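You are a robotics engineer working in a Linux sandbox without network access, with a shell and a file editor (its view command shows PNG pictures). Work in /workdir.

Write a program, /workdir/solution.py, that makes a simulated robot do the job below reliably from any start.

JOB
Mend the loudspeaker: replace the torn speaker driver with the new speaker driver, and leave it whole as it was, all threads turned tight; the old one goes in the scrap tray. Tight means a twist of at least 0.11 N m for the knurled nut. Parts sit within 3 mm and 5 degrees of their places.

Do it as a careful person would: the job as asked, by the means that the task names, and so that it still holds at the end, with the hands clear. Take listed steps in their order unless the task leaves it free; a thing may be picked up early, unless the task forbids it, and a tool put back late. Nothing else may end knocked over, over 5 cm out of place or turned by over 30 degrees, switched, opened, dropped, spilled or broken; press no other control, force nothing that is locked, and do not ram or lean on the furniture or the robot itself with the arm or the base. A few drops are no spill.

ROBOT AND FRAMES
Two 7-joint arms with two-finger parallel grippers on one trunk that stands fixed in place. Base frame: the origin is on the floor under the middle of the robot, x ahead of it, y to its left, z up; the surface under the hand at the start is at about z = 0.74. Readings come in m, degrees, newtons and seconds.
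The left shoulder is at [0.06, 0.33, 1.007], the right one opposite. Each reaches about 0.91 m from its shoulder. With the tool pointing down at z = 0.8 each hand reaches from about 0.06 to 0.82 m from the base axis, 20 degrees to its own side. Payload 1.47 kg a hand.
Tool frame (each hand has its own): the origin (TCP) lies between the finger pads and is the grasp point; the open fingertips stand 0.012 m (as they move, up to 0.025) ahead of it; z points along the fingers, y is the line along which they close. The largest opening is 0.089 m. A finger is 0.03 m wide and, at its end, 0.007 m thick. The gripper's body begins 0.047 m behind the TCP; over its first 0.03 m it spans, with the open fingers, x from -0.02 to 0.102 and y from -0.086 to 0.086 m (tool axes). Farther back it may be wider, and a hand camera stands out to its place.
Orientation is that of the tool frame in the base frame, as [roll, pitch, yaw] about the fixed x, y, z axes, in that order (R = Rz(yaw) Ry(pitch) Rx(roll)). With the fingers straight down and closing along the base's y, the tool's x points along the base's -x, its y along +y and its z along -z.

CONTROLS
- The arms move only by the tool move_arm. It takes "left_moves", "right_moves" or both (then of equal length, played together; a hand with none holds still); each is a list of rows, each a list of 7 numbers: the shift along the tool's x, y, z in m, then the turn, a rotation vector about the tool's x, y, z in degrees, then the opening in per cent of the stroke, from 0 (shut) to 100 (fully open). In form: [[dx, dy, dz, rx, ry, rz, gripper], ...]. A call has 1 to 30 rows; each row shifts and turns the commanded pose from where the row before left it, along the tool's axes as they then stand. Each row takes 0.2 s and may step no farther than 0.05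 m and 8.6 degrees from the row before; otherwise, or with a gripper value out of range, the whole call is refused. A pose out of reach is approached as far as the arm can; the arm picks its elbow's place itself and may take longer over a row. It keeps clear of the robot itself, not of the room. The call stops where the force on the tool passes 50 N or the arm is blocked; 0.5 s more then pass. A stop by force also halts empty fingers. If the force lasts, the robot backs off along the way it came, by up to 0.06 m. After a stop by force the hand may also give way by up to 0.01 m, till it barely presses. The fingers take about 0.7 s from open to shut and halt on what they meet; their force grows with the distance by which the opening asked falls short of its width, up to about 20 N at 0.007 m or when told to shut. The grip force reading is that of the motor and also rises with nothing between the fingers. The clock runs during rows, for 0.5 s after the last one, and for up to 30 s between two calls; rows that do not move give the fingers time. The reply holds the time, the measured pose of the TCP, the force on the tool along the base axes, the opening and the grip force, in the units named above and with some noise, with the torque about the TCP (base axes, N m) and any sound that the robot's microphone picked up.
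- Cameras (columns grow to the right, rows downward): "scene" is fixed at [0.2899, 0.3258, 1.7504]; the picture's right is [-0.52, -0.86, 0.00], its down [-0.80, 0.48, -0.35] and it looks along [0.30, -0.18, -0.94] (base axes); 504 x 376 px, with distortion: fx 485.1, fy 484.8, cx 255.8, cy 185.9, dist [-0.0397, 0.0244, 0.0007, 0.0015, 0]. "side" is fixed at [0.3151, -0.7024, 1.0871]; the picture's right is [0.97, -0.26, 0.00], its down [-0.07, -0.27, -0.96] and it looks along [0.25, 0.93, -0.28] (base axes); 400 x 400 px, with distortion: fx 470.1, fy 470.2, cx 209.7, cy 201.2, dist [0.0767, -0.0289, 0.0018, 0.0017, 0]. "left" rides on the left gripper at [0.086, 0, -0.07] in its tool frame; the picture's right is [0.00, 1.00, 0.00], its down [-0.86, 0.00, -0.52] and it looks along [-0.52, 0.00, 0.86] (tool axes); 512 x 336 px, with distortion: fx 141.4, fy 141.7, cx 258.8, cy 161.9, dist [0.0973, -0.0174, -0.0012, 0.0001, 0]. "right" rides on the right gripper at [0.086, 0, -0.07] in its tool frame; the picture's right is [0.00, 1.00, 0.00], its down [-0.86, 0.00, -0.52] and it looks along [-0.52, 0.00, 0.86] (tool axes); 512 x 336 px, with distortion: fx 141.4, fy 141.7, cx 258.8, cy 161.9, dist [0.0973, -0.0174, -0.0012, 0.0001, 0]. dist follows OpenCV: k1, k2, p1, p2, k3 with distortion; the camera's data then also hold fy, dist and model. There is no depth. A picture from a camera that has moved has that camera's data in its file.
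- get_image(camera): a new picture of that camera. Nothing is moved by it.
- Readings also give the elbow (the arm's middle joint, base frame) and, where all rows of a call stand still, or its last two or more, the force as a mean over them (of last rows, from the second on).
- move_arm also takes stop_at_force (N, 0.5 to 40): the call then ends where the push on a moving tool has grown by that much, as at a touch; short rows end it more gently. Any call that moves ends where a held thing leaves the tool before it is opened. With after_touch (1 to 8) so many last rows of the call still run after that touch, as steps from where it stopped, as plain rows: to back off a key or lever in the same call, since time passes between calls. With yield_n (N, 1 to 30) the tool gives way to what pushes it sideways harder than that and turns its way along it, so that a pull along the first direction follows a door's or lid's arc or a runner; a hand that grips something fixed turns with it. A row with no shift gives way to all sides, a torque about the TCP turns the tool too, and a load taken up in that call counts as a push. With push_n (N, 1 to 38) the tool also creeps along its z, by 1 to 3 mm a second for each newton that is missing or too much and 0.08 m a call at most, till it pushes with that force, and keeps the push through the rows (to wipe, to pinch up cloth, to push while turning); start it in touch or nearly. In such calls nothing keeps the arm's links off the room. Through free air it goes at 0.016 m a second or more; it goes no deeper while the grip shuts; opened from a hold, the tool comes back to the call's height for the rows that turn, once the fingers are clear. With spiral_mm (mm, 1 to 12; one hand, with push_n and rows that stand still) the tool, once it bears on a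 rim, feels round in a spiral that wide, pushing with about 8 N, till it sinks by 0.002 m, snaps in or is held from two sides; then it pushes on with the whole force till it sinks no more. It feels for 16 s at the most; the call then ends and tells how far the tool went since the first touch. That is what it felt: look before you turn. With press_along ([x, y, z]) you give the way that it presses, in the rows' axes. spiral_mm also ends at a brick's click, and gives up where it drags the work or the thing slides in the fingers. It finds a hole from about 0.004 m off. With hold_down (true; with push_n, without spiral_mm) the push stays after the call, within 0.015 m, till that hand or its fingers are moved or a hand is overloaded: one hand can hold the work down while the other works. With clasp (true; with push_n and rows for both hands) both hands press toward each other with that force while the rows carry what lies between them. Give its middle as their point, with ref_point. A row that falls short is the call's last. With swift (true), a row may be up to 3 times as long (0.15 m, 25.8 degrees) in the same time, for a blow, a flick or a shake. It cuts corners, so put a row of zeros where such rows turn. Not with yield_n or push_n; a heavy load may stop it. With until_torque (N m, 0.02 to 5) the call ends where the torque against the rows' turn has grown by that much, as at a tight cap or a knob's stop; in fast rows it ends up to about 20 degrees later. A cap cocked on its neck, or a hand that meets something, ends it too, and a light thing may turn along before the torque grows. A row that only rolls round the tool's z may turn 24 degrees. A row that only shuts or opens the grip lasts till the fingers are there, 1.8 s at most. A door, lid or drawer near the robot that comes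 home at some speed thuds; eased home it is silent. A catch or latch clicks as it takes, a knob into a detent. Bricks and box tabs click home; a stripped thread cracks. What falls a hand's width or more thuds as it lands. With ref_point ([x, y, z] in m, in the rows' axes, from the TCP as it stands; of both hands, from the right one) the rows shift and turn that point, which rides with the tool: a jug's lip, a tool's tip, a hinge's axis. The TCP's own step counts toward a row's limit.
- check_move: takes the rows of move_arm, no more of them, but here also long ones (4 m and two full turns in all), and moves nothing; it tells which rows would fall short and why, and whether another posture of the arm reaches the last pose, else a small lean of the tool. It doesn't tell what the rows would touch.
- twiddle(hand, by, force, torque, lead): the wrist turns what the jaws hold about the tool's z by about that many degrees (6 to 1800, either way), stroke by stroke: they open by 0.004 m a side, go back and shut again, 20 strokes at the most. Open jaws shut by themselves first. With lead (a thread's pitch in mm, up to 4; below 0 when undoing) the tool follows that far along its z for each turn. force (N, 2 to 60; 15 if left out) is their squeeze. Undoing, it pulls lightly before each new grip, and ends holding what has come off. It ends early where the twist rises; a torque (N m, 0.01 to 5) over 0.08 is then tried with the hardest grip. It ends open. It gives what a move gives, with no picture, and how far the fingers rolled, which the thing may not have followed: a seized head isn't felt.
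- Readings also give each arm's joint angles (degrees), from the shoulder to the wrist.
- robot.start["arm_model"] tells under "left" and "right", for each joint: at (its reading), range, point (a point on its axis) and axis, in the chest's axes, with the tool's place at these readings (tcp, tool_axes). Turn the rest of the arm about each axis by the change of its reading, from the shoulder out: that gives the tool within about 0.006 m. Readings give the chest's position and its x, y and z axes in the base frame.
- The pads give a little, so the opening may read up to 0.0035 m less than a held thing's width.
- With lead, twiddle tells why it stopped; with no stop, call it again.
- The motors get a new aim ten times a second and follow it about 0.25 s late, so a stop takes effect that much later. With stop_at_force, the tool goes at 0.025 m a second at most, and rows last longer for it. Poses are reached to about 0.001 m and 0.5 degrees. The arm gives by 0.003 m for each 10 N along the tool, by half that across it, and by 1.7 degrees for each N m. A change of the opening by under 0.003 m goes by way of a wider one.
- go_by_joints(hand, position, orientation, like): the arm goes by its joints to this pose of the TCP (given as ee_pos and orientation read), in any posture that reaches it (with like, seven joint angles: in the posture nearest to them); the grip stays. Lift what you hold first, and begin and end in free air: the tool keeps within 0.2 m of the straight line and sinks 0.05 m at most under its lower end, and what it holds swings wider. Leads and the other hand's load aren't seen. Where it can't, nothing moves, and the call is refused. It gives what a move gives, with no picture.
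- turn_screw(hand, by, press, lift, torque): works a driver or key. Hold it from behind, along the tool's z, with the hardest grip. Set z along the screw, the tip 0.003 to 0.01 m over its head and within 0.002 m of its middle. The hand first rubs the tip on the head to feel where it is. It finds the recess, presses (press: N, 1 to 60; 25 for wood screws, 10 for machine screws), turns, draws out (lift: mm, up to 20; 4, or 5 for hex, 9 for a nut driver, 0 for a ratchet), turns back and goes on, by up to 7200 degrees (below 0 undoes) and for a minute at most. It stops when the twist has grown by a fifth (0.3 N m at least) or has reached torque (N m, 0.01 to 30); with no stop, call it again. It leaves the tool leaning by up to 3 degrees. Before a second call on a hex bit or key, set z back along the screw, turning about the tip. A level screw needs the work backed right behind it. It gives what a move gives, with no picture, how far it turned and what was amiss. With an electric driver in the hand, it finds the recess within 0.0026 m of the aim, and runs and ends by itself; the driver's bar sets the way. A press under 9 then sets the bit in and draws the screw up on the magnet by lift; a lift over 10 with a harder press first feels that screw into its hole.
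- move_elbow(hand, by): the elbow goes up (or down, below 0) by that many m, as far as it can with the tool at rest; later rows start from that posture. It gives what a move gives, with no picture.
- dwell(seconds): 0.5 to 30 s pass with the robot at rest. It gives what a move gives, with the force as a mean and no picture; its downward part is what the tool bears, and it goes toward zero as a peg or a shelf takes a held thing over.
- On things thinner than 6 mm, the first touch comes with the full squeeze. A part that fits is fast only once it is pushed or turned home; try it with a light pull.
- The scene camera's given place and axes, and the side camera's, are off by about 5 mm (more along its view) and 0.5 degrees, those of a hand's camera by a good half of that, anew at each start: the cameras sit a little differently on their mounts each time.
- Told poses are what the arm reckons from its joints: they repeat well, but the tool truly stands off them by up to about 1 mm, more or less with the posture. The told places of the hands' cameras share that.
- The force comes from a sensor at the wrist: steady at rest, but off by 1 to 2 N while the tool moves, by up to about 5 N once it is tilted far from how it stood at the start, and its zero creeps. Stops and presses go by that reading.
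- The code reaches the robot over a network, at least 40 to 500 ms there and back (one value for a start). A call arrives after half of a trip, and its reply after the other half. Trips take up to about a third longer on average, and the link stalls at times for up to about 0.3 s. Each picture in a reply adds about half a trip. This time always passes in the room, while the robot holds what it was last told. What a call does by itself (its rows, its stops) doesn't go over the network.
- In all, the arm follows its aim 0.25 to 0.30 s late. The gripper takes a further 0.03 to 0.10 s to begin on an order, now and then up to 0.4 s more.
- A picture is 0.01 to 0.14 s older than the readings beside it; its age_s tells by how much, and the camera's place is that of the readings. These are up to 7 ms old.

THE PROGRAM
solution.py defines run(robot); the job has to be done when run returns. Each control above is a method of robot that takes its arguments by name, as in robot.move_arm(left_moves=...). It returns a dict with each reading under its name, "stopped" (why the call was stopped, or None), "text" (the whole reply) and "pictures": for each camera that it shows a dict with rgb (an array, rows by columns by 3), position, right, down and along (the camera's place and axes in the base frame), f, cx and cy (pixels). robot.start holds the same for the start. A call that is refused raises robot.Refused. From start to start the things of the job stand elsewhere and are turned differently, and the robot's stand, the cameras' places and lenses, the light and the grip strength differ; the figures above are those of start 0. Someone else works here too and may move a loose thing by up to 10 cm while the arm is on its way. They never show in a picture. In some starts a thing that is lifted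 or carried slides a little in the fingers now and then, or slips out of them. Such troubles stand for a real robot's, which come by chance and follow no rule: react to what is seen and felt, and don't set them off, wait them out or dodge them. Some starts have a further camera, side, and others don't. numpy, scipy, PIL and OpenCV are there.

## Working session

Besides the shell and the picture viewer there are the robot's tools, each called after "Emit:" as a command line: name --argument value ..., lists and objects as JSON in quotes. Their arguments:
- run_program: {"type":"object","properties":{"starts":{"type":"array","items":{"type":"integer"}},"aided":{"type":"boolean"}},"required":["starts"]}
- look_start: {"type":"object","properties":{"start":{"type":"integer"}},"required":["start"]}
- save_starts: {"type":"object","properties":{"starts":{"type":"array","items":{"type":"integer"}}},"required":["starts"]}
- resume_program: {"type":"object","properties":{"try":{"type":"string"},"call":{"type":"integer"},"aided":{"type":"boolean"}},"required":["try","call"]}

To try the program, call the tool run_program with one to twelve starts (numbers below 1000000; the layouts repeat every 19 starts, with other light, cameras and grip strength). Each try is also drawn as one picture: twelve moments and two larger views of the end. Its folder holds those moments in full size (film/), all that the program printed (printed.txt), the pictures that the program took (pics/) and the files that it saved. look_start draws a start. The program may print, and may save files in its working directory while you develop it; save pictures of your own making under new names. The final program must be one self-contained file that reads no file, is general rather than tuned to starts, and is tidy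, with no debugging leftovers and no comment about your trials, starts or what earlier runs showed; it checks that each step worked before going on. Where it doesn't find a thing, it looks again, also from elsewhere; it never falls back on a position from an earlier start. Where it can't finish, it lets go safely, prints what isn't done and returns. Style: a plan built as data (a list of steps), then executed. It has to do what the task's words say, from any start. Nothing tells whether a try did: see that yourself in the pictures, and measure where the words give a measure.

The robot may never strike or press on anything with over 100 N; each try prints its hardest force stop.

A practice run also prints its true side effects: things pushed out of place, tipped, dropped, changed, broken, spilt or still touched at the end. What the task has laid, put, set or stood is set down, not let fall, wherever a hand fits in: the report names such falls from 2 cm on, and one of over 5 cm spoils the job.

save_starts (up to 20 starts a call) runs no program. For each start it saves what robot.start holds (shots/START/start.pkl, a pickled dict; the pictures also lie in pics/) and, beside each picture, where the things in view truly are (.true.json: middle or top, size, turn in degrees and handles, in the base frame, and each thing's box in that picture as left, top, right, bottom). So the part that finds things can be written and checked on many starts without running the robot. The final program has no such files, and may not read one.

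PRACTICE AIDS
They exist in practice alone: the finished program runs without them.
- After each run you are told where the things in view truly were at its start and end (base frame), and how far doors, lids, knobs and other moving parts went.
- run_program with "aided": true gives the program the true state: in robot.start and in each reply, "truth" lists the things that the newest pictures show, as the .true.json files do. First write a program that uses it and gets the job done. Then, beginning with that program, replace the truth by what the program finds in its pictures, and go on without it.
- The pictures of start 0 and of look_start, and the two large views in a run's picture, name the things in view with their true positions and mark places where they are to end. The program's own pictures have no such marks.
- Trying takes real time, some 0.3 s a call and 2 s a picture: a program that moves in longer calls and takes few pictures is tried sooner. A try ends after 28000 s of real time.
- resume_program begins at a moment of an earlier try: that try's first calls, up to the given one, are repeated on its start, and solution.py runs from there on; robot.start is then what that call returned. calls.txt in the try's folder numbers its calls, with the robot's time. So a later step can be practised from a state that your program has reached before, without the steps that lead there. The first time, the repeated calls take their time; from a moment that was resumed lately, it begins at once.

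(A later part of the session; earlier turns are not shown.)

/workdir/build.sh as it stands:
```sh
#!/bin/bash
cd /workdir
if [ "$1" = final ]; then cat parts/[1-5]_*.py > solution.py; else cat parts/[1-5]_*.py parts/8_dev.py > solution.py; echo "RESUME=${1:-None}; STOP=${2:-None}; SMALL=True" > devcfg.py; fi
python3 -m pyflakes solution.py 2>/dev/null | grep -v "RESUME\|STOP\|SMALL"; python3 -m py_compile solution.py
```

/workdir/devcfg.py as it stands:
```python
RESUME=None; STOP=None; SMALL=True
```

```bash
cd /workdir && cat parts/3_motion.py parts/5_plan.py parts/8_dev.py
```

```text
# ------------------------------------------------------------------------------------- one arm

STROKE = 0.0888
REACH = 0.70
CLEAR_HEIGHT = 0.91
UPPER_ARM, FOREARM = (0.293, 0.0525), (0.3425, 0.0775)
WRIST = (0.076, 0.247)


def fingertips(width):
    """How far the fingertips stand ahead of the TCP at an opening."""
    return np.interp(width, (0.0, 0.014, 0.027, 0.040, 0.052, 0.059, 0.071, 0.089),
                     (0.024, 0.025, 0.025, 0.0241, 0.0225, 0.0212, 0.0184, 0.012))


class Arm:
    """One arm with its gripper and camera. It keeps track of the commanded pose (the aim)."""

    def __init__(self, robot, side):
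        self.robot, self.side = robot, side
        self.sign = 1 if side == "left" else -1
        self.shoulder = np.array([0.06, 0.33 * self.sign, 1.007])
        self.reply = robot.start
        self.datum = np.zeros(3)
        self.aim, self.axes = self.pose()
        self.opening = min(STROKE, self.read("grip_width"))
        self.mount = np.zeros(6)
        self.aim_is_sure = True

    def read(self, name):
        return self.reply[f"{self.side}_{name}"]

    def pose(self):
        axes = Rotation.from_euler("xyz", self.read("orientation"), degrees=True).as_matrix()
        return self.read("ee_pos") - self.datum, axes

    def place(self):
        position, axes = self.pose()
        return np.append(position, np.degrees(np.arctan2(axes[1, 0], axes[0, 0])))

    @property
    def yaw(self):
        return np.degrees(np.arctan2(self.axes[1, 0], self.axes[0, 0]))

    def distance(self, point):
        return np.linalg.norm(np.asarray(point[:2]) - self.shoulder[:2])

    def bearing(self, point):
        """The yaw at which the wrist is in the middle of its range with the tool at this point."""
        return np.degrees(np.arctan2(point[1] - self.shoulder[1], point[0] - self.shoulder[0]))

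    def wrist(self):
        """How far the wrist is twisted from the middle of its range."""
        return wrap(self.yaw - self.bearing(self.aim))

    def easy_yaw(self, point, yaw):
        """This yaw or its opposite, whichever twists the wrist less."""
        return wrap(yaw if abs(wrap(yaw - self.bearing(point))) <= 90 else yaw + 180)

    def within_reach(self, point):
        """The point, drawn toward the shoulder as far as its height calls for."""
        rise = point[2] + WRIST[1] - self.shoulder[2]
        span = np.hypot(*UPPER_ARM) + np.hypot(*FOREARM) - 0.008
        limit = np.sqrt(span ** 2 - rise ** 2) + WRIST[0]
        share = min(1.0, limit / self.distance(point))
        return np.append(self.shoulder[:2] + share * (point[:2] - self.shoulder[:2]), point[2])

    def posture(self, point, yaw):
        """Joint angles that hold the tool there, pointing down, with the elbow up."""
        out, rise = self.distance(point) - WRIST[0], point[2] + WRIST[1] - self.shoulder[2]
        upper, fore, span = np.hypot(*UPPER_ARM), np.hypot(*FOREARM), np.hypot(out, rise)
        at_shoulder = np.arccos(min(1.0, (upper ** 2 + span ** 2 - fore ** 2) / (2 * upper * span)))
        at_wrist = np.arccos(min(1.0, (fore ** 2 + span ** 2 - upper ** 2) / (2 * fore * span)))
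        lean = np.arctan2(out, rise)
        second = np.degrees(lean - at_shoulder - np.arctan2(*UPPER_ARM[::-1]))
        both = np.degrees(lean + at_wrist + np.arctan2(*FOREARM[::-1]))
        bearing = self.bearing(point)
        return [-self.sign * bearing, second, 0, both - second, 0, 180 - both,
                self.sign * wrap(yaw - bearing)]

    def row(self, shift=(0, 0, 0), turn=(0, 0, 0)):
        return [*map(float, shift), *map(float, turn), float(100 * self.opening / STROKE)]

    def rows_to(self, position, axes, step):
        turn = Rotation.from_matrix(self.axes.T @ axes).as_rotvec(degrees=True)
        shift = position - self.aim
        count = int(np.ceil(max(np.linalg.norm(shift) / step, np.linalg.norm(turn) / 8.0, 1)))
        rows, now = [], self.axes
        for _ in range(count):
            rows.append(self.row(now.T @ shift / count, turn / count))
            now = now @ Rotation.from_rotvec(turn / count, degrees=True).as_matrix()
        return rows

    def rows_turning(self, angle, per_row=24.0):
        """Rows that roll the tool about its own axis; a positive angle is anticlockwise from above."""
        count = int(np.ceil(abs(angle) / per_row - 1e-6))
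        return [self.row(turn=(0, 0, -angle / count)) for _ in range(count)]

    def play(self, rows, **options):
        """Run the rows. Returns why they were cut short, or None."""
        for first in range(0, len(rows), 30):
            part, start = rows[first:first + 30], self.aim
            self.reply = self.robot.move_arm(**{f"{self.side}_moves": part}, **options)
            for row in part:
                self.aim = self.aim + self.axes @ row[:3]
                self.axes = self.axes @ Rotation.from_rotvec(row[3:6], degrees=True).as_matrix()
            stopped = self.reply["stopped"]
            position, way = self.pose()[0], self.aim - start
            if stopped and "row's line" in stopped and way @ way > 1e-8:
                self.aim = start + way * (way @ (position - start)) / (way @ way)
            elif stopped or "push_n" in options or np.linalg.norm(position - self.aim) > 0.004:
                self.resync()
            if stopped:
                return stopped
        return None

    def resync(self):
        """Take the measured pose for the aim, after a move that did not end where it was told to."""
        self.aim, self.axes = self.pose()
        self.aim_is_sure = False

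    def move(self, position, axes=None, step=0.04, **options):
        """Go straight to a pose."""
        position = np.array(position[:3], float)
        axes = self.axes if axes is None else axes
        return self.play(self.rows_to(position, axes, step), **options)

    def glide(self, position, yaw=None, step=0.04):
        """Go straight through free air, pointing down, and make sure of having arrived."""
        position = np.array(position[:3], float)
        yaw = self.yaw if yaw is None else yaw
        twist = wrap(yaw - self.bearing(position)) - self.wrist()
        if abs(twist) > 30:
            self.play(self.rows_turning(twist))
        for _ in range(2):
            stopped = self.move(position, pointing_down(yaw), step)
            if stopped:
                raise Setback(f"the {self.side} arm was {stopped}")
            if self.miss(position, yaw) < 0.0013:
                return
            self.resync()
        if self.miss(position, yaw) > 0.004:
            raise Setback(f"the {self.side} hand cannot get to {np.round(position, 3)}")

    def miss(self, position, yaw):
        """How far the tool is off a pose, counting 0.002 for each degree."""
        here, axes = self.pose()
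        angle = Rotation.from_matrix(axes.T @ pointing_down(yaw)).magnitude()
        return max(np.linalg.norm(here - position), 0.002 * np.degrees(angle))

    def travel(self, position, yaw):
        """Go by the joints, which also restores the elbow-up posture and a known aim."""
        position = np.array(position[:3], float)
        try:
            self.reply = self.robot.go_by_joints(
                hand=self.side, position=(position + self.datum).tolist(),
                orientation=[180.0, 0.0, float(wrap(yaw))],
                like=[float(angle) for angle in self.posture(position, yaw)])
        except self.robot.Refused:
            return self.glide(position, yaw)
        if self.reply["stopped"] or self.miss(position, yaw) > 0.004:
            self.resync()
            raise Setback(f"the {self.side} arm did not arrive: {self.reply['stopped']}")
        self.aim, self.axes, self.aim_is_sure = position, pointing_down(yaw), True

    def hover(self, point, height, yaw):
        """Go up to a height that is well clear of everything, and over a point."""
        self.rise(min(height, CLEAR_HEIGHT))
        position = self.within_reach(np.append(point[:2], height))
        if np.linalg.norm(position[:2] - self.aim[:2]) > 0.12:
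            self.rise(CLEAR_HEIGHT)
            self.glide(self.within_reach(np.append(point[:2], max(height, CLEAR_HEIGHT))), yaw)
        if self.miss(position, yaw) > 0.0013:
            self.glide(position, yaw)
        if not self.aim_is_sure or abs(self.read("joint angles")[2]) > 20:
            self.travel(position, yaw)

    def rest(self):
        """Stand aside, off the table and out of the other arm's way."""
        position = np.array([0.25, 0.55 * self.sign, 1.08])
        if self.miss(position, 0.0) > 0.01:
            self.rise(1.03)
            self.travel(position, 0.0)

    def rise(self, height, step=0.04):
        """Go straight up to at least this height."""
        if self.aim[2] < height:
            return self.move(self.within_reach(np.append(self.aim[:2], height)), step=step)

    def lower(self, height, force=3.0, step=0.003):
        """Go straight down to this height or to a touch. Returns whether it touched."""
        return self.move([*self.aim[:2], height], step=step, stop_at_force=force) is not None

    def fingers(self, opening):
        """Set the opening and return the width that the fingers come to."""
        self.opening = opening
        self.play([self.row()])
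        return self.read("grip_width")

    def load(self):
        """The upward force on the resting tool."""
        self.play([self.row()] * 3)
        return self.read("mean force")[2]

    def twist(self):
        """The anticlockwise torque on the resting tool, as a mean of several readings."""
        readings = [self.read("ft_torque")[2]]
        for _ in range(3):
            self.play([self.row()])
            readings.append(self.read("ft_torque")[2])
        return np.mean(readings)

    def look(self):
        picture = self.robot.get_image(camera=self.side)["pictures"][self.side]
        return View(picture, self.mount, self.pose(), self.read("grip_width"), self.datum)


# ------------------------------------------------------------------------------------ the plan

Step = namedtuple("Step", "what action arguments")

PLAN = [
    Step("find the loudspeaker, the new driver and the scrap tray", Job.get_bearings, ()),
    Step("take the grille off", Job.remove_grille, ()),
    Step("measure the open cabinet", Job.study_cabinet, ()),
    *[Step(f"take nut {index + 1} off", Job.remove_nut, (index,)) for index in range(4)],
    Step("put the torn driver in the scrap tray", Job.scrap_torn_driver, ()),
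    Step("put the new driver in", Job.fit_new_driver, ()),
    *[step for index in range(4) for step in (
        Step(f"put nut {index + 1} on", Job.fit_nut, (index,)),
        Step(f"screw nut {index + 1} down", Job.run_nut_down, (index,)))],
    *[Step(f"turn nut {index + 1} tight", Job.tighten_nut, (index,)) for index in range(4)],
    Step("put the grille back", Job.fit_grille, ()),
    Step("take the hands away", Job.stand_clear, ()),
]


def run(robot):
    job = Job(robot)
    for number, step in enumerate(PLAN):
        try:
            step.action(job, *step.arguments)
        except (Setback, robot.Refused) as trouble:
            print(f"Could not {step.what}: {trouble}.")
            job.arm.look()
            job.robot.get_image(camera="scene")
            return

# ======== development only
import pickle, sys, os, traceback
np.set_printoptions(precision=4, suppress=True, linewidth=200)
exec(open('/workdir/devcfg.py').read())
_n=[0]; TRUTH={}; LOG=open('log.txt','w'); CALLS=[0]
def log(*a): print(*a,file=LOG,flush=True)
def note_truth(rep):
    names={}
    for t in rep.get('truth') or []: names.setdefault(t['name'],[]).append(t)
    TRUTH.update(names); return names
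def brief(names): return ' '.join(f"{k.split()[0] if 'driver' in k else k.split()[-1]}:{[(t['centre'],t['yaw'],t['tilt']) for t in v]}".replace(', ',',') for k,v in names.items() if any(w in k for w in('nut','driver','grille','cabinet')))
class Spy:
    def __init__(s,r): s.r=r; s.start=r.start; s.Refused=r.Refused
    def __getattr__(s,name):
        def call(**kw):
            rep=getattr(s.r,name)(**kw); CALLS[0]+=1; names=note_truth(rep)
            f=sys._getframe(1); st=[]
            while f and len(st)<9:
                if f.f_code.co_name not in('play','run','move','dev_look','wrapped'): st.append(f.f_code.co_name)
                if f.f_code.co_name=='run': break
                f=f.f_back
            st='<'.join(st[:3])
            if name=='get_image':
                _n[0]+=1; s.last=rep; log(CALLS[0],'PIC',_n[0],kw['camera'],st,brief(names))
                if kw['camera']=='scene': pickle.dump(dict(pic=rep['pictures']['scene'],pose=None,width=None,side='scene',truth=dict(TRUTH),mount=None),open(f'v{_n[0]:03d}_scene.pkl','wb'))
            else:
                h=kw.get('hand') or ('left' if 'left_moves' in kw else 'right')
                extra=[l for l in rep['text'].split('\n') if not l.startswith(('left_','right_','chest','time','left joints','right joints','stopped in'))]
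                log(CALLS[0],rep['time'],h[0],st,{k:v for k,v in kw.items() if k in('stop_at_force','until_torque','push_n')} or '',rep[h+'_ee_pos'],rep[h+'_orientation'],'F',rep.get(h+'_mean force') or rep[h+'_contact_force'],'T',rep[h+'_ft_torque'][2],'w',rep[h+'_grip_width'],rep[h+'_grip_force'],(rep['stopped'] or '')[10:120].replace('(left hand): ','').replace('the force on the tool changed by as much as was asked','TOUCH').split(';')[0],extra or '')
            return rep
        return call
def dev_look(self):
    picture=self.robot.get_image(camera=self.side)['pictures'][self.side]
    pickle.dump(dict(pic=picture,pose=self.pose(),width=self.read('grip_width'),side=self.side,truth=dict(TRUTH),mount=self.mount.copy(),datum=self.datum.copy(),places=dict(JOB[0].places)),open(f'v{_n[0]:03d}_{self.side}.pkl','wb'))
    return View(picture,self.mount,self.pose(),self.read('grip_width'),self.datum)
Arm.look=dev_look; JOB=[None]
def spy_on(name,fmt):
    inner=globals()[name]
    def wrapped(*a,**k):
        r=inner(*a,**k); log('    ',name,fmt(a,k,r)); return r
    globals()[name]=wrapped
spy_on('refine',lambda a,k,r:f"{a[1].name} {r.place} tilt {r.tilt:.1f} share {r.share:.2f}"+(f" mount {a[0][0].mount}" if k.get('calibrate') else ''))
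spy_on('search',lambda a,k,r:f"{a[1].name} {r[0]} {r[1]:.2f}")
spy_on('find_bore',lambda a,k,r:f"{r[0]} {r[1]:.2f} off {1000*(r[0]-a[1])[:2]}")
def state(job):
    return dict(job={k:v for k,v in job.__dict__.items() if k not in('robot','arms','arm','views','cabinet_look')},look=job.cabinet_look is OPEN_CABINET,views=[v.__dict__ for v in job.views],arm=job.arms.index(job.arm),arms=[{k:v for k,v in a.__dict__.items() if k!='robot'} for a in job.arms])
_run=run; _Job=Job; _init=Job.__init__
def dev_init(job,robot):
    _init(job,robot); JOB[0]=job
    if RESUME:
        S=pickle.load(open(f'/workdir/runs/{RESUME[0]}/state{RESUME[1]:02d}.pkl','rb')); job.__dict__.update(S['job']); job.arm=job.arms[S['arm']]; job.cabinet_look=OPEN_CABINET if S['look'] else CLOSED_CABINET
        for a,d in zip(job.arms,S['arms']): a.__dict__.update(d)
        job.views=[]
        for d in S['views']: v=View.__new__(View); v.__dict__.update(d); job.views.append(v)
        CALLS[0]=S['calls']
Job.__init__=dev_init
def dev_step(k,step):
    def action(job,*a):
        if not os.path.exists(f'state{k:02d}.pkl'):
            S=state(job); S['calls']=CALLS[0]
            S['views']=[{**d,'maps':{n:m.astype(np.float32) for n,m in d['maps'].items() if n in('light','neutral') or k<1}} for d in S['views']] if SMALL else S['views']
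            pickle.dump(S,open(f'state{k:02d}.pkl','wb'))
        log('=====',k,step.what,'after call',CALLS[0])
        try: return step.action(job,*a)
        except Exception as e:
            log('!!!!!',repr(e)); log(traceback.format_exc(limit=-3) if not isinstance(e,Setback) else ''); raise
    return step._replace(action=action)
PLAN[:]=[dev_step(k,s) for k,s in enumerate(PLAN)][(RESUME[1] if RESUME else 0):STOP]
def run(robot):
    note_truth(robot.start); _run(Spy(robot))
```

```bash
cd /workdir && cat parts/4_job.py
```

```text
# ------------------------------------------------------------------------------------- the job

SURVEY_STATIONS = [
    {"right": [(0.45, -0.20, 90)], "left": [(0.45, 0.05, -90), (0.45, 0.38, -90)]},
    {"right": [(0.52, -0.30, -90)], "left": [(0.52, 0.20, 90), (0.52, 0.52, 90)]}]
HAND_FOOTPRINT = box(-0.04, 0.105, 0.09, 0.02)[0]
NUT_SPOTS = np.sign(STUDS) * (0.033, 0.040)
NUT_OPENING = 0.022
NUT_GRIP = BAFFLE + 0.039
NUT_FREE = NUT_GRIP + 0.012
SWING = 288.0
SEEN = 0.33
WIDE = (9, 6, 4, 2.5, 2)
SNUG, TIGHT = 0.06, 0.125
IN_HAND = (0.004, 0.001, 0.005, 0.005, 0.03, 0.03)


class Job:
    def __init__(self, robot):
        self.robot = robot
        self.arms = [Arm(robot, "left"), Arm(robot, "right")]
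        self.surveys, self.views = 0, []
        self.places = {}
        self.rests_at = {CABINET.name: BAFFLE, GRILLE.name: BAFFLE, TORN_DRIVER.name: BAFFLE,
                         NEW_DRIVER.name: TABLE + MAGNET + 0.002, SCRAP_TRAY.name: TABLE}
        self.cabinet_look = CLOSED_CABINET

    # ---- looking

    @property
    def cabinet(self):
        return self.places[CABINET.name]

    def on_cabinet(self, point, height):
        return from_place(self.cabinet, (*point, height - BAFFLE))

    def survey(self):
        """Picture the whole table from both hands and from the scene camera; each time from elsewhere."""
        stations = SURVEY_STATIONS[self.surveys % len(SURVEY_STATIONS)]
        self.surveys, self.views = self.surveys + 1, []
        for arm in self.arms[::-1]:
            arm.rest()
        for arm in self.arms[::-1]:
            for x, y, yaw in stations[arm.side]:
                arm.travel((x, y, 1.06), yaw)
                self.views.append(arm.look())
            arm.rest()
        self.views.append(View(self.robot.get_image(camera="scene")["pictures"]["scene"]))

    def best_match(self, views, thing, near=None):
        """The best place for a thing in any of the pictures, or None."""
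        height, best = self.rests_at[thing.name], (0.0, None)
        for view in views:
            place, score = search(view, thing, height, near)
            fit = refine([view], thing, place)
            if score > 0.3 and fit.share > SEEN and score * fit.share > best[0]:
                best = (score * fit.share, fit.place)
        return best[1]

    def remember(self, thing, place):
        """Note a place. A thing whose ends look alike is taken to have turned as little as possible."""
        before = self.places.get(thing.name)
        if thing.name != CABINET.name and before is not None and abs(wrap(place[3] - before[3])) > 90:
            place = place + (0, 0, 0, 180)
        self.places[thing.name] = place
        return place

    def find(self, thing, afresh=False):
        """Find a thing in the survey pictures, taking new ones if it is not there."""
        for attempt in range(3):
            if afresh or attempt:
                self.survey()
            place = self.best_match(self.views, thing)
            if place is not None:
                return self.remember(thing, place)
        raise Setback(f"the {thing.name} is not to be seen")

    def work_with(self, arm):
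        for other in self.arms:
            if other is not arm:
                other.rest()
        if arm.aim[2] > 1.02:
            arm.travel((0.42, 0.25 * arm.sign, 1.0), 0.0)
        return arm

    def glance(self, arm, thing):
        """Look for a thing near its last place from where the hand is. Returns how far it is from there."""
        before = self.places[thing.name]
        place = self.best_match([arm.look()], thing, before)
        if place is None:
            return np.inf
        place = self.remember(thing, place)
        return max(np.linalg.norm(place[:2] - before[:2]), 0.001 * abs(wrap(place[3] - before[3])))

    def spot(self, arm, thing):
        """Go over a thing, wherever it has got to, and measure its place from there."""
        for _ in range(5):
            place = self.places[thing.name]
            yaw = arm.easy_yaw(place, place[3] + 90)
            self.work_with(arm).hover(place[:3] - about_z(yaw) @ (0.04, 0, 0), max(0.92, place[2] + 0.15), yaw)
            moved = self.glance(arm, thing)
            if moved < 0.02:
                return self.places[thing.name]
            if moved == np.inf:
                self.find(thing, afresh=True)
        raise Setback(f"the {thing.name} is not where it was seen")

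    def sight_cabinet(self, view):
        """Bring the cabinet's place up to date from a close picture. Returns whether it is still there."""
        fit = refine([view], self.cabinet_look, self.cabinet, spans=(5, 3, 2, 2))
        if fit.share > SEEN:
            self.remember(CABINET, fit.place)
        return fit.share > SEEN

    def over_cabinet(self, point=(0, 0), yaw=None, height=0.885):
        """Go over a point of the cabinet, in line with it unless a yaw is given, and look."""
        arm = self.work_with(self.arm)
        target = self.on_cabinet(point, height)
        arm.hover(target, height, arm.easy_yaw(target, self.cabinet[3]) if yaw is None else yaw)
        view = arm.look()
        if not self.sight_cabinet(view):
            raise Setback("the cabinet is not where it was")
        return view

    def calibrate(self, height):
        """Find how the camera sits on the working hand, by looking at the cabinet from all round."""
        arm, views = self.arm, []
        for twist, along in ((-135, 0.0), (-45, 0.05), (45, -0.05), (135, 0.0)):
            point = self.on_cabinet((along, 0), height)
            arm.hover(point, height, arm.bearing(point) + twist)
            views.append(arm.look())
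        fit = refine(views, self.cabinet_look, self.cabinet, spans=(8, 6, 4, 2.5, 2, 2), calibrate=True)
        if fit.share < SEEN:
            arm.mount[:] = 0.0
            raise Setback("the pictures of the cabinet do not agree")
        self.remember(CABINET, fit.place)

    def free_spot(self, thing, arms, near):
        """A pose (x, y, z, yaw of the tool) at which the arms can set a thing down on the bare mat."""
        step, margin = 0.005, 30
        points = grid((0.58, 0.12), 0.55, 0.75, step) + (0, 0, TABLE)
        body = np.append(self.on_cabinet((0.032, 0), BAFFLE), self.cabinet[3])
        footprints = [(body, CABINET.size)] + [
            (self.places[other.name], other.size) for other in (GRILLE, NEW_DRIVER, TORN_DRIVER, SCRAP_TRAY)
            if other is not thing and other.name in self.places]
        room = mat_clearance(self.views, points, step, footprints)
        off_cabinet = outside(body, CABINET.size, points)
        inner = points[margin:-margin, margin:-margin]
        length, width = np.divide(thing.size, 2)
        outline = np.vstack([box(-length, length, width, 0.015)[0], line(-length, length),
                             box(-0.016, 0.016, width + 0.02, 0.015)[0]])

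        def least(field, shape, yaw):
            cells = margin + np.round(shape @ about_z(yaw)[:2, :2].T / step).astype(int)
            return np.min([field[i:i + inner.shape[0], j:j + inner.shape[1]] for i, j in cells], axis=0)

        usable = np.ones(inner.shape[:2], bool)
        for arm in arms:
            distance = np.linalg.norm(inner[..., :2] - arm.shoulder[:2], axis=-1)
            usable &= (distance > 0.27) & (distance < REACH - 0.01)
        way = np.linalg.norm(inner[..., :2] - near[:2], axis=-1)
        best = (0.0, None)
        for yaw in range(-130, 131, 10):
            clearance = np.minimum(least(room, outline, yaw), least(off_cabinet, HAND_FOOTPRINT, yaw))
            bearing = np.degrees(np.arctan2(*(inner[..., :2] - arms[0].shoulder[:2]).T[::-1])).T
            fits = usable & (clearance > 0.008) & (np.abs(yaw - bearing) < 140)
            merit = np.where(fits, 0.1 + np.minimum(clearance, 0.04) - 0.04 * way, 0.0)
            i, j = np.unravel_index(merit.argmax(), merit.shape)
            best = max(best, (merit[i, j], np.append(inner[i, j], yaw)), key=lambda entry: entry[0])
        if best[1] is None:
            raise Setback(f"there is no room on the mat for the {thing.name}")
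        return best[1]

    # ---- taking and setting down the grille and the drivers

    def check_hold(self, arm, thing):
        if not 0.035 < arm.read("grip_width") < thing.size[1] + 0.003:
            raise Setback(f"the {thing.name} is not in the fingers")

    def take(self, arm, thing, depth, yaw=None):
        """Grip a thing across its middle with the fingertips `depth` under its origin, and raise it a little."""
        width = thing.size[1]
        arm.fingers(width + 0.024)
        for _ in range(4):
            place = self.spot(arm, thing)
            tool_yaw = self.grip_yaw(arm, place, yaw)
            arm.hover(place, place[2] + 0.075, tool_yaw)
            fit = refine([arm.look()], thing, place, spans=WIDE)
            shift = into_place(place, fit.place[:3])
            if fit.share > SEEN and np.linalg.norm(shift) < 0.012:
                self.remember(thing, np.append(from_place(place, shift * (0.5, 1, 1)), fit.place[3]))
                break
        else:
            raise Setback(f"the {thing.name} does not stay put")
        place = self.places[thing.name]
        tool_yaw += wrap(2 * (place[3] - tool_yaw)) / 2
        grip = place[2] - depth + fingertips(width)
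        arm.glide([*place[:2], grip + 0.035], tool_yaw)
        if arm.lower(grip, 4.0, 0.005):
            raise Setback(f"the fingers struck something beside the {thing.name}")
        arm.fingers(0.0)
        self.check_hold(arm, thing)
        arm.rise(grip + 0.015, step=0.005)
        self.check_hold(arm, thing)
        return np.append(np.array([0, 0, place[2] - grip]), wrap(place[3] - tool_yaw))

    def grip_yaw(self, arm, place, wanted):
        """Of the two ways round to grip a thing, the one that suits the wrist and clears the cabinet."""
        body = np.append(self.on_cabinet((0.032, 0), BAFFLE), self.cabinet[3])

        def merit(yaw):
            hand = from_place(np.append(place[:3], yaw), np.pad(HAND_FOOTPRINT, ((0, 0), (0, 1))))
            twist = abs(wrap(yaw - arm.bearing(place)))
            clear = place[2] > BAFFLE - 0.01 or outside(body, CABINET.size, hand).min() > 0.005
            return twist < 160, clear, wanted is not None and abs(wrap(yaw - wanted)) < 90, -twist

        return wrap(max((place[3], place[3] + 180), key=merit))

    def carry(self, arm, thing, point, yaw):
        arm.rise(CLEAR_HEIGHT)
        self.check_hold(arm, thing)
        arm.hover(point, CLEAR_HEIGHT, yaw)
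        self.check_hold(arm, thing)

    def set_down(self, arm, thing, held, point, yaw, rest):
        """Carry a held thing to a point and lower it till it stands there, its origin at height `rest`."""
        self.carry(arm, thing, point, yaw)
        grip = rest - held[2]
        arm.glide([*point[:2], grip + 0.035], yaw)
        self.check_hold(arm, thing)
        touched = arm.lower(grip - 0.006, 2.5, 0.004)
        self.check_hold(arm, thing)
        if not touched or arm.aim[2] > grip + 0.016:
            raise Setback(f"the {thing.name} does not come to rest where it should")
        self.let_go(arm, thing)
        self.rests_at[thing.name] = rest
        self.places[thing.name] = np.array([*point[:2], rest, yaw + held[3]])

    def let_go(self, arm, thing):
        arm.fingers(thing.size[1] + 0.016)
        arm.rise(arm.aim[2] + 0.05)

    # ---- nuts

    def crosswise(self, point):
        """The yaw at which the fingers close along the cabinet and the wrist has most room to screw down."""
        bearing = self.arm.bearing(self.on_cabinet(point, BAFFLE))
        return bearing + SWING / 2 - (bearing + SWING / 2 - self.cabinet[3] - 90) % 180

    def straddle_nut(self, stud, twist):
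        """Put the open fingers round a nut on its stud, with the wrist at this twist."""
        arm = self.arm
        arm.fingers(NUT_OPENING)
        self.over_cabinet(stud, arm.bearing(self.on_cabinet(stud, BAFFLE)) + twist)
        arm.glide(self.on_cabinet(stud, NUT_GRIP + 0.016))
        if arm.lower(NUT_GRIP):
            raise Setback("the fingers struck something beside the nut")

    def release_nut(self):
        self.arm.fingers(NUT_OPENING)
        self.arm.rise(0.88)

    def check_nut_held(self):
        if not 0.009 < self.arm.read("grip_width") < 0.016:
            raise Setback("the nut is not in the fingers")

    def regrip_nut(self, twist):
        """Open, wind the wrist to this twist and shut on the nut."""
        arm, rows = self.arm, []
        if abs(twist - arm.wrist()) > 5:
            arm.opening = NUT_OPENING
            rows = [arm.row()] + arm.rows_turning(twist - arm.wrist())
        arm.opening = 0.0
        if arm.play(rows + [arm.row()]):
            raise Setback("the wrist was stopped as it turned back")
        self.check_nut_held()

    def turn_nut(self, angle, regrip=True, per_row=24.0, **options):
        """One stroke, as far as asked or as the wrist goes. Returns whether a rising torque ended it."""
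        arm = self.arm
        if regrip:
            self.regrip_nut(-np.sign(angle) * SWING / 2)
        angle = np.clip(arm.wrist() + angle, -SWING / 2, SWING / 2) - arm.wrist()
        stopped = arm.play(arm.rows_turning(angle, per_row), **options)
        if stopped and "torque" not in stopped:
            raise Setback("the wrist was stopped as it turned the nut")
        return bool(stopped)

    def nut_is_caught(self):
        """Pull lightly at the held nut. If its thread holds, go back; if not, stay 2.5 mm higher."""
        arm = self.arm
        start, before = arm.aim, arm.load()
        arm.move(start + (0, 0, 0.0025))
        caught = before - arm.load() > 2.0
        if caught:
            arm.move(start)
        return caught

    # ---- the steps of the plan

    def get_bearings(self):
        self.survey()
        for thing in (CABINET, NEW_DRIVER, SCRAP_TRAY):
            self.find(thing)
        self.arm = arm = min(self.arms, key=lambda arm: max(
            arm.distance(self.on_cabinet(stud, BAFFLE)) for stud in STUDS))
        self.spot(arm, CABINET)
        arm.fingers(0.0)
        top = BAFFLE + GRILLE_HEIGHT + fingertips(0.0)
        arm.glide(self.on_cabinet((0, 0), top + 0.012))
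        if not arm.lower(top - 0.010, 2.0, 0.002):
            raise Setback("the fingers did not find the top of the grille")
        arm.datum[2] += arm.aim[2] - top
        arm.aim[2] = top
        arm.rise(CLEAR_HEIGHT)
        arm.fingers(STROKE)
        self.calibrate(0.93)

    def remove_grille(self):
        self.places.setdefault(GRILLE.name, self.cabinet)
        spot = self.free_spot(GRILLE, [self.arm], self.cabinet)
        held = self.take(self.arm, GRILLE, -0.005)
        self.cabinet_look = OPEN_CABINET
        self.set_down(self.arm, GRILLE, held, spot, spot[3], TABLE)

    def study_cabinet(self):
        self.arm.fingers(STROKE)
        self.over_cabinet()
        self.calibrate(0.89)

    def remove_nut(self, index):
        arm = self.arm
        self.straddle_nut(STUDS[index], -SWING / 2)
        for stroke in range(24):
            self.turn_nut(SWING)
            if stroke >= 6 and not self.nut_is_caught() and not self.nut_is_caught():
                break
        else:
            raise Setback("the nut does not come off")
        arm.rise(NUT_FREE, step=0.003)
        self.check_nut_held()
        arm.glide(self.on_cabinet(NUT_SPOTS[index], NUT_FREE), self.crosswise(NUT_SPOTS[index]), step=0.01)
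        self.check_nut_held()
        touched = arm.lower(BAFFLE + 0.026, 1.5, 0.002)
        self.check_nut_held()
        if not touched:
            raise Setback("the nut did not come to stand on the baffle")
        self.release_nut()

    def lift_out_torn_driver(self):
        arm = self.arm
        self.places.setdefault(TORN_DRIVER.name, self.cabinet)
        return self.take(arm, TORN_DRIVER, -0.0005)

    def scrap_torn_driver(self):
        arm = self.arm
        tray = self.places[SCRAP_TRAY.name]
        if arm.distance(tray) > REACH:
            other = self.arms[1 - self.arms.index(arm)]
            spot = self.free_spot(TORN_DRIVER, [arm, other], self.cabinet)
            held = self.lift_out_torn_driver()
            self.set_down(arm, TORN_DRIVER, held, spot, spot[3], TABLE + MAGNET)
            arm = other
            tray = self.spot(arm, SCRAP_TRAY)
            held = self.take(arm, TORN_DRIVER, 0.006)
        else:
            tray = self.spot(arm, SCRAP_TRAY)
            held = self.lift_out_torn_driver()
        self.set_down(arm, TORN_DRIVER, held, tray, arm.easy_yaw(tray, tray[3]), TABLE + 0.004 + MAGNET)
        if self.glance(arm, TORN_DRIVER) > 0.02:
            raise Setback("the torn driver is not in the scrap tray")

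    def sight_held(self, thing, held):
        """Measure how a thing sits in the fingers. Returns that, and the picture with the thing left out."""
        view, tool = self.arm.look(), self.arm.place()
        guess = np.append(from_place(tool, held[:3]), tool[3] + held[3])
        fit = refine([view], thing, guess, play=IN_HAND, spans=WIDE)
        if fit.share < SEEN:
            raise Setback(f"the {thing.name} does not sit in the fingers as it should")
        view.hide(corners_of(thing, fit.place))
        return np.append(into_place(tool, fit.place[:3]), wrap(fit.place[3] - tool[3])), view

    def bring_over_seat(self, held, height):
        """Line a held thing up with its seat on the cabinet, its origin at this height."""
        arm = self.arm
        yaw = arm.yaw + wrap(2 * (self.cabinet[3] - held[3] - arm.yaw)) / 2
        arm.glide(self.on_cabinet((0, 0), height) - about_z(yaw) @ held[:3], yaw)

    def carry_to_cabinet(self, thing, held):
        """Carry a thing to beside the cabinet, from where both can be seen, and look."""
        arm = self.arm
        beside = min((self.on_cabinet((0, y), BAFFLE) for y in (-0.11, 0.11)), key=arm.distance)
        self.carry(arm, thing, beside, arm.easy_yaw(self.cabinet, self.cabinet[3]))
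        held, view = self.sight_held(thing, held)
        if not self.sight_cabinet(view):
            raise Setback("the cabinet is not where it was")
        self.carry(arm, thing, self.cabinet, arm.easy_yaw(self.cabinet, self.cabinet[3]))
        return held

    def fit_new_driver(self):
        arm = self.arm
        held = self.take(arm, NEW_DRIVER, 0.006)
        held = self.carry_to_cabinet(NEW_DRIVER, held)
        self.bring_over_seat(held, BAFFLE + MAGNET + 0.012)
        for attempt in range(6):
            for height in (STUD_HEIGHT + 0.008, STUD_HEIGHT + 0.004):
                held, view = self.sight_held(NEW_DRIVER, held)
                if not self.sight_cabinet(view):
                    raise Setback("the cabinet is not where it was")
                self.bring_over_seat(held, BAFFLE + height)
            on_studs = BAFFLE + STUD_HEIGHT - held[2]
            arm.lower(BAFFLE + 0.018, 2.5, 0.002)
            self.check_hold(arm, NEW_DRIVER)
            if arm.aim[2] > on_studs - 0.003:
                arm.play([arm.row()] * 3, push_n=4, spiral_mm=2)
            if arm.aim[2] < on_studs - 0.003:
                break
            arm.rise(on_studs + 0.006)
        else:
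            raise Setback("the new driver does not go over the studs")
        self.let_go(arm, NEW_DRIVER)
        self.rests_at[NEW_DRIVER.name] = BAFFLE
        self.places[NEW_DRIVER.name] = self.cabinet
        view = self.over_cabinet()
        fit = refine([view], NEW_DRIVER, self.cabinet, play=(0.003, 0.003, 0.005, 0.01, 0.03, 0.03), spans=WIDE)
        if fit.share < SEEN or np.linalg.norm(fit.place[:3] - self.cabinet[:3]) > 0.003 or fit.tilt > 2:
            raise Setback("the new driver does not lie flat on the baffle")

    def fit_nut(self, index):
        arm, stud = self.arm, STUDS[index]
        arm.fingers(NUT_OPENING + 0.004)
        view = self.over_cabinet(NUT_SPOTS[index], self.crosswise(NUT_SPOTS[index]))
        spot, contrast = find_bore(view, self.on_cabinet(NUT_SPOTS[index], BAFFLE + NUT_HEIGHT), 0.007)
        if contrast < 0.3:
            raise Setback("the nut is not where it was put")
        grip = BAFFLE + 0.032
        arm.glide([*spot[:2], grip + 0.018])
        if arm.lower(grip):
            raise Setback("the fingers struck something beside the nut")
        arm.fingers(0.0)
        self.check_nut_held()
        on_tip = grip + STUD_HEIGHT
        arm.rise(on_tip + 0.008, step=0.005)
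        for attempt in range(4):
            arm.glide(self.on_cabinet(stud, on_tip + 0.008), self.crosswise(stud), step=0.01)
            self.check_nut_held()
            arm.lower(on_tip - 0.007, 2.0, 0.002)
            if arm.aim[2] > on_tip - 0.003:
                arm.play([arm.row()] * 3, push_n=3, spiral_mm=2 + attempt / 2)
            self.check_nut_held()
            arm.move(arm.aim - (0, 0, 0.001), pointing_down(arm.yaw))
            self.turn_nut(-SWING, regrip=False)
            if self.nut_is_caught():
                break
            arm.rise(on_tip + 0.008, step=0.003)
            self.sight_cabinet(arm.look())
        else:
            raise Setback("the nut does not take the thread")
        self.release_nut()

    def run_nut_down(self, index):
        self.straddle_nut(STUDS[index], SWING / 2)
        if not any(self.turn_nut(-SWING, until_torque=SNUG) for _ in range(14)):
            raise Setback("the nut does not come down on the driver")
        self.release_nut()

    def tighten_nut(self, index):
        """Turn till the fingers slip over the knurl, then measure that the nut stands a tight twist."""
        arm = self.arm
        self.straddle_nut(STUDS[index], SWING / 2)
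        zero = arm.twist()
        for attempt in range(8):
            for _ in range(1 if attempt else 4):
                self.turn_nut(-SWING)
            self.regrip_nut(SWING / 2)
            missing = max(0.03, TIGHT - (arm.twist() - zero))
            if self.turn_nut(-100, regrip=False, per_row=6, until_torque=missing):
                return self.release_nut()
        raise Setback("the nut does not come tight")

    def fit_grille(self):
        arm = self.arm
        self.over_cabinet()
        yaw = arm.easy_yaw(self.cabinet, self.cabinet[3])
        held = self.take(arm, GRILLE, -0.005, self.places[GRILLE.name][3] + yaw - self.cabinet[3])
        held = self.carry_to_cabinet(GRILLE, held)
        for attempt in range(4):
            held, _ = self.sight_held(GRILLE, held)
            self.bring_over_seat(held, BAFFLE + 0.028)
            seated = BAFFLE - held[2]
            arm.lower(seated + 0.007, 3.0, 0.003)
            if arm.aim[2] < seated + 0.009:
                arm.lower(seated - 0.003, 6.0, 0.002)
                break
            arm.rise(seated + 0.025)
        else:
            raise Setback("the grille does not go over the nuts")
        self.check_hold(arm, GRILLE)
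        self.let_go(arm, GRILLE)
        self.rests_at[GRILLE.name] = BAFFLE
        self.places[GRILLE.name] = self.cabinet

    def stand_clear(self):
        for arm in self.arms:
            arm.rest()
```

```bash
cd /workdir && ./build.sh && cat devcfg.py lg.sh && ls runs | tail -5
```

```text
RESUME=None; STOP=None; SMALL=True
#!/bin/bash
# lg.sh run from to [grep -v pattern]
sed -n "${2:-1},${3:-9999}p" runs/$1/log.txt | sed -E -e 's/<(action|fit_new_driver|fit_nut|tighten_nut|remove_nut|fit_grille)//g' -e "s/\{'stop_at_force': ([0-9.]+)\}/sf\1/" -e "s/\{'until_torque': ([0-9.]+)\}/ut\1/" -e 's/(PIC [0-9]+ [a-z]+ [^ ]+) .*/\1/' -e 's/  +/ /g' -e 's/\[-?1(79|80)\.[0-9], -?0\.[0-4], /[/' -e 's/, /,/g' | grep -v "${4:-zzzz}" | cut -c1-190
020_start3
020_start8
021_start10
022_start10
023_start10
```

Emit:
run_program --starts '[0,3,8]' --aided true

```text
start 0: the program ran to its end; ended at 588 s after 321 calls; force stops 0; side effects: speaker new is still touched; picture: runs/024_start0/film.png
truly, at the start (base frame, m): loudspeaker cabinet middle [0.588, 0.153, 0.783], turned -124.0 degrees; new speaker driver middle [0.548, 0.477, 0.765], turned 170.0 degrees; speaker grille middle [0.606, 0.18, 0.828], turned -124.0 degrees; speaker scrap top [0.593, -0.145, 0.744], turned -104.0 degrees; spares tray middle [0.562, 0.416, 0.747], turned -80.0 degrees; scrap tray middle [0.593, -0.145, 0.754], turned -104.0 degrees
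truly, at the end (base frame, m): loudspeaker cabinet middle [0.587, 0.154, 0.783], turned -124.0 degrees; new speaker driver middle [0.606, 0.18, 0.806], turned -124.0 degrees; knurled nut middle [0.657, 0.185, 0.823], turned -158.0 degrees; knurled nut middle [0.555, 0.177, 0.823], turned -175.0 degrees; knurled nut middle [0.618, 0.134, 0.823], turned 169.0 degrees; speaker grille middle [0.446, 0.28, 0.753], turned -80.0 degrees; torn speaker driver middle [0.593, -0.146, 0.765], turned -104.0 degrees; speaker scrap top [0.593, -0.145, 0.744], turned -104.0 degrees; loudspeaker leaflet middle [0.846, 0.255, 0.873], turned -86.0 degrees; scrap tray middle [0.593, -0.145, 0.754], turned -104.0 degrees; spares tray middle [0.562, 0.416, 0.747], turned -80.0 degrees; screen cloth middle [0.809, -0.172, 0.753], its own corners [[0.691, -0.276, 0.741], [0.902, -0.276, 0.741], [0.919, -0.079, 0.744], [0.701, -0.074, 0.742]], 43% lying open
Could not put nut 1 on: the fingers struck something beside the nut.

start 3: the program ran to its end; ended at 741 s after 407 calls; force stops 0; side effects: speaker new is still touched; picture: runs/024_start3/film.png
truly, at the start (base frame, m): loudspeaker cabinet middle [0.616, 0.158, 0.783], turned -132.0 degrees; new speaker driver middle [0.771, 0.427, 0.761], turned 99.0 degrees; speaker grille middle [0.638, 0.182, 0.828], turned -132.0 degrees; speaker scrap top [0.617, -0.114, 0.744], turned -107.0 degrees; scrap tray middle [0.617, -0.114, 0.754], turned -107.0 degrees; spares tray middle [0.613, 0.468, 0.747], turned -96.0 degrees
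truly, at the end (base frame, m): loudspeaker cabinet middle [0.616, 0.158, 0.783], turned -132.0 degrees; new speaker driver middle [0.637, 0.182, 0.806], turned -131.0 degrees; knurled nut middle [0.666, 0.239, 0.826], turned 178.0 degrees; knurled nut middle [0.689, 0.178, 0.823], turned -165.0 degrees; knurled nut middle [0.588, 0.182, 0.823], turned 175.0 degrees; knurled nut middle [0.609, 0.124, 0.826], turned 158.0 degrees; speaker grille middle [0.491, 0.297, 0.753], turned -90.0 degrees; torn speaker driver middle [0.614, -0.109, 0.765], turned -107.0 degrees; speaker scrap top [0.617, -0.114, 0.744], turned -107.0 degrees; spares tray middle [0.613, 0.468, 0.747], turned -96.0 degrees; scrap tray middle [0.617, -0.114, 0.754], turned -107.0 degrees; loudspeaker leaflet middle [0.947, 0.24, 0.873], turned -86.0 degrees
Could not put nut 3 on: the fingers struck something beside the nut.

start 8: the program ran to its end; ended at 1144 s after 609 calls; force stops 0; side effects: none; picture: runs/024_start8/film.png
truly, at the start (base frame, m): loudspeaker cabinet middle [0.587, 0.216, 0.783], turned -63.0 degrees; new speaker driver middle [0.587, 0.535, 0.765], turned -75.0 degrees; speaker grille middle [0.572, 0.244, 0.828], turned -63.0 degrees; speaker scrap top [0.601, -0.059, 0.744], turned -89.0 degrees; scrap tray middle [0.601, -0.059, 0.754], turned -89.0 degrees; spares tray middle [0.621, 0.519, 0.747], turned -73.0 degrees
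truly, at the end (base frame, m): loudspeaker cabinet middle [0.583, 0.215, 0.783], turned -61.0 degrees; new speaker driver middle [0.568, 0.243, 0.806], turned 119.0 degrees; speaker grille middle [0.571, 0.238, 0.831], turned -62.0 degrees; torn speaker driver middle [0.6, -0.059, 0.765], turned -89.0 degrees; speaker scrap top [0.601, -0.059, 0.744], turned -89.0 degrees
```

```bash
cd /workdir; tail -n 22 runs/024_start0/log.txt | cut -c1-330; echo; ./lg.sh 024_start3 | tail -n 22; grep -n "PIC" runs/024_start3/log.txt | tail -3 | cut -c1-500
```

```text
307 572.4 l glide<bring_over_seat<fit_new_driver  [0.6049, 0.18, 0.8452] [180.0, -0.1, 55.4] F [-0.6, -0.2, -1.8] T -0.01 w 0.0519 20.2  
308 574.4 l lower<fit_new_driver<action {'stop_at_force': 2.5} [0.6053, 0.1798, 0.8373] [180.0, 0.0, 55.4] F [-0.3, 0.3, 0.0] T -0.02 w 0.0519 20.2  row 6 TOUCH 
309 575.5 l fingers<let_go<fit_new_driver  [0.6053, 0.1798, 0.8372] [180.0, 0.0, 55.4] F [-0.28, 0.22, -0.11] T -0.01 w 0.0684 0.1  
310 576.8 l rise<let_go<fit_new_driver  [0.6045, 0.1798, 0.8878] [180.0, -0.1, 55.4] F [-0.2, 0.3, 0.1] T -0.01 w 0.0684 0.2  
311 577.7 l glide<hover<over_cabinet  [0.604, 0.1802, 0.8854] [180.0, 0.0, 55.4] F [-0.7, 0.4, -0.1] T -0.01 w 0.0684 0.0  
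312 578.7 l travel<hover<over_cabinet  [0.6042, 0.1804, 0.8844] [180.0, 0.0, 55.4] F [-0.3, 0.4, -0.2] T -0.01 w 0.0684 0.0  
313 PIC 32 left over_cabinet<fit_new_driver<action cabinet:[([0.587,0.154,0.783],-124.0,0)] new:[([0.606,0.18,0.806],-124.0,0)] nut:[([0.591,0.231,0.823],-159.0,0),([0.657,0.185,0.823],-158.0,0),([0.555,0.177,0.823],-175.0,0),([0.618,0.134,0.823],169.0,0)] grille:[([0.446,0.28,0.753],-80.0,0)] torn:[([0.593,-0.146,0.765],-104.0,
     refine cabinet [   0.6041    0.1807    0.815  -124.5831] tilt 0.0 share 0.93
     refine new driver [   0.6047    0.1807    0.8153 -124.6794] tilt 0.1 share 0.97
===== 9 put nut 1 on after call 313
314 580.8 l fingers<fit_nut<action  [0.6041, 0.1802, 0.8845] [180.0, -0.1, 55.4] F [-0.34, 0.23, -0.23] T -0.01 w 0.0264 0.1  
315 582.5 l glide<hover<over_cabinet  [0.6043, 0.1807, 0.8848] [-179.8, -0.1, -30.3] F [-0.5, 0.2, -0.4] T -0.01 w 0.0264 0.1  
316 583.6 l glide<hover<over_cabinet  [0.618, 0.1311, 0.8843] [-179.9, 0.0, -34.7] F [-0.7, 0.2, -0.3] T -0.02 w 0.0264 0.0  
317 PIC 33 left over_cabinet<fit_nut<action cabinet:[([0.587,0.154,0.783],-124.0,0)] new:[([0.606,0.18,0.806],-124.0,0)] nut:[([0.591,0.231,0.823],-159.0,0),([0.657,0.185,0.823],-158.0,0),([0.555,0.177,0.823],-175.0,0),([0.618,0.134,0.823],169.0,0)] grille:[([0.446,0.28,0.753],-80.0,0)] torn:[([0.593,-0.146,0.765],-104.0,0)]
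     refine cabinet [   0.604     0.1811    0.815  -124.6037] tilt 0.0 share 0.91
     find_bore [0.6167 0.1349 0.832 ] 0.46 off [-1.4875  3.7258]
318 584.9 l glide<fit_nut<action  [0.6171, 0.1353, 0.8655] [-179.9, -0.1, -34.7] F [-0.6, 0.1, 0.1] T -0.01 w 0.0264 0.2  
319 587.0 l lower<fit_nut<action {'stop_at_force': 3.0} [0.6168, 0.1349, 0.8527] [-179.9, 0.0, -34.7] F [-0.5, 0.4, 0.5] T -0.01 w 0.0264 0.2  row 7 TOUCH 
!!!!! Setback('the fingers struck something beside the nut')

320 PIC 34 left  cabinet:[([0.587,0.154,0.783],-124.0,0)] new:[([0.606,0.18,0.806],-124.0,0)] nut:[([0.657,0.185,0.823],-158.0,0),([0.555,0.177,0.823],-175.0,0),([0.618,0.134,0.823],169.0,0)] grille:[([0.446,0.28,0.753],-80.0,0)] torn:[([0.593,-0.146,0.765],-104.0,0)]
321 PIC 35 scene  cabinet:[([0.587,0.154,0.783],-124.0,0)] new:[([0.606,0.18,0.806],-124.0,0)] nut:[([0.657,0.185,0.823],-158.0,0),([0.555,0.177,0.823],-175.0,0),([0.618,0.134,0.823],169.0,0)] grille:[([0.446,0.28,0.753],-80.0,0)] torn:[([0.593,-0.146,0.765],-104.0,0)]

391 718.4 l regrip_nut<turn_nut<<genexpr> [0.6668,0.2359,0.8544] [135.2] F [0.1,0.8,0.8] T 0.0 w 0.0141 28.2 
392 722.6 l turn_nut<<genexpr><run_nut_down ut0.06 [0.666,0.2377,0.8544] [-153.0] F [-0.2,2.6,0.0] T 0.01 w 0.0128 27.8 
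393 727.3 l regrip_nut<turn_nut<<genexpr> [0.6665,0.2359,0.8543] [135.3] F [1.1,1.2,-0.1] T 0.02 w 0.0141 28.1 
394 729.1 l turn_nut<<genexpr><run_nut_down ut0.06 [0.6647,0.2373,0.8544] [20.1] F [1.5,0.6,0.0] T -0.05 w 0.0128 27.5 row 6 the torque grew by the amount asked 
395 730.1 l fingers<release_nut<run_nut_down [0.6647,0.2373,0.8544] [20.7] F [0.41,0.18,0.01] T 0.0 w 0.022 0.0 
396 730.9 l rise<release_nut<run_nut_down [0.6638,0.2366,0.8797] [20.7] F [0.4,0.3,-0.4] T 0.0 w 0.022 0.1 
===== 13 put nut 3 on after call 396
397 732.2 l fingers [0.6642,0.2374,0.8804] [20.7] F [0.55,0.07,-0.08] T 0.01 w 0.026 0.1 
398 733.0 l rise<hover<over_cabinet [0.6648,0.2373,0.8847] [20.7] F [0.4,-0.1,-0.3] T 0.01 w 0.026 0.2 
399 734.2 l glide<hover<over_cabinet [0.6649,0.2367,0.8852] [-35.2] F [0.4,0.2,0.2] T 0.02 w 0.026 0.0 
400 735.5 l glide<hover<over_cabinet [0.5852,0.1802,0.8855] [-41.9] F [0.4,0.3,-0.1] T 0.01 w 0.026 0.0 
401 736.3 l glide<hover<over_cabinet [0.5855,0.1812,0.8853] [-42.7] F [0.4,0.2,0.2] T 0.01 w 0.026 0.2 
402 737.7 l travel<hover<over_cabinet [0.5848,0.1811,0.8858] [-42.7] F [0.5,0.1,-0.1] T 0.0 w 0.026 0.0 
403 PIC 37 left over_cabinet
 refine cabinet [ 0.6375 0.1781 0.815 -132.4177] tilt 0.0 share 0.96
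 find_bore [0.5879 0.1793 0.832 ] 0.72 off [ 2.2164 -1.46 ]
404 738.8 l glide [0.5876,0.1789,0.8654] [-42.7] F [0.6,0.1,-0.1] T 0.01 w 0.026 0.1 
405 740.8 l lower sf3.0 [0.588,0.1789,0.8526] [-42.7] F [0.2,0.1,0.3] T 0.02 w 0.026 0.1 row 7 TOUCH 
!!!!! Setback('the fingers struck something beside the nut')

406 PIC 38 left cabinet:[([0.616,0.158,0.783],-132.0,0)] new:[([0.637,0.182,0.806],-131.0,0)] nut:[([0.666,0.239,0.826],178.0,0),([0.689,0.178,0.823],-165.0,0),([0.588,0.182,0.823],175.0,0),
407 PIC 39 scene cabinet:[([0.616,0.158,0.783],-132.0,0)] new:[([0.637,0.182,0.806],-131.0,0)] nut:[([0.666,0.239,0.826],178.0,0),([0.689,0.178,0.823],-165.0,0),([0.588,0.182,0.823],175.0,0)
480:403 PIC 37 left over_cabinet<fit_nut<action cabinet:[([0.616,0.158,0.783],-132.0,0)] new:[([0.637,0.182,0.806],-131.0,0)] nut:[([0.666,0.239,0.826],178.0,0),([0.689,0.178,0.823],-165.0,0),([0.588,0.182,0.823],175.0,0),([0.609,0.124,0.826],158.0,0)] grille:[([0.491,0.297,0.753],-90.0,0)] torn:[([0.614,-0.109,0.765],-107.0,0)]
487:406 PIC 38 left  cabinet:[([0.616,0.158,0.783],-132.0,0)] new:[([0.637,0.182,0.806],-131.0,0)] nut:[([0.666,0.239,0.826],178.0,0),([0.689,0.178,0.823],-165.0,0),([0.588,0.182,0.823],175.0,0),([0.609,0.124,0.826],158.0,0)] grille:[([0.491,0.297,0.753],-90.0,0)] torn:[([0.614,-0.109,0.765],-107.0,0)]
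488:407 PIC 39 scene  cabinet:[([0.616,0.158,0.783],-132.0,0)] new:[([0.637,0.182,0.806],-131.0,0)] nut:[([0.666,0.239,0.826],178.0,0),([0.689,0.178,0.823],-165.0,0),([0.588,0.182,0.823],175.0,0),([0.609,0.124,0.826],158.0,0)] grille:[([0.491,0.297,0.753],-90.0,0)] torn:[([0.614,-0.109,0.765],-107.0,0)]
```

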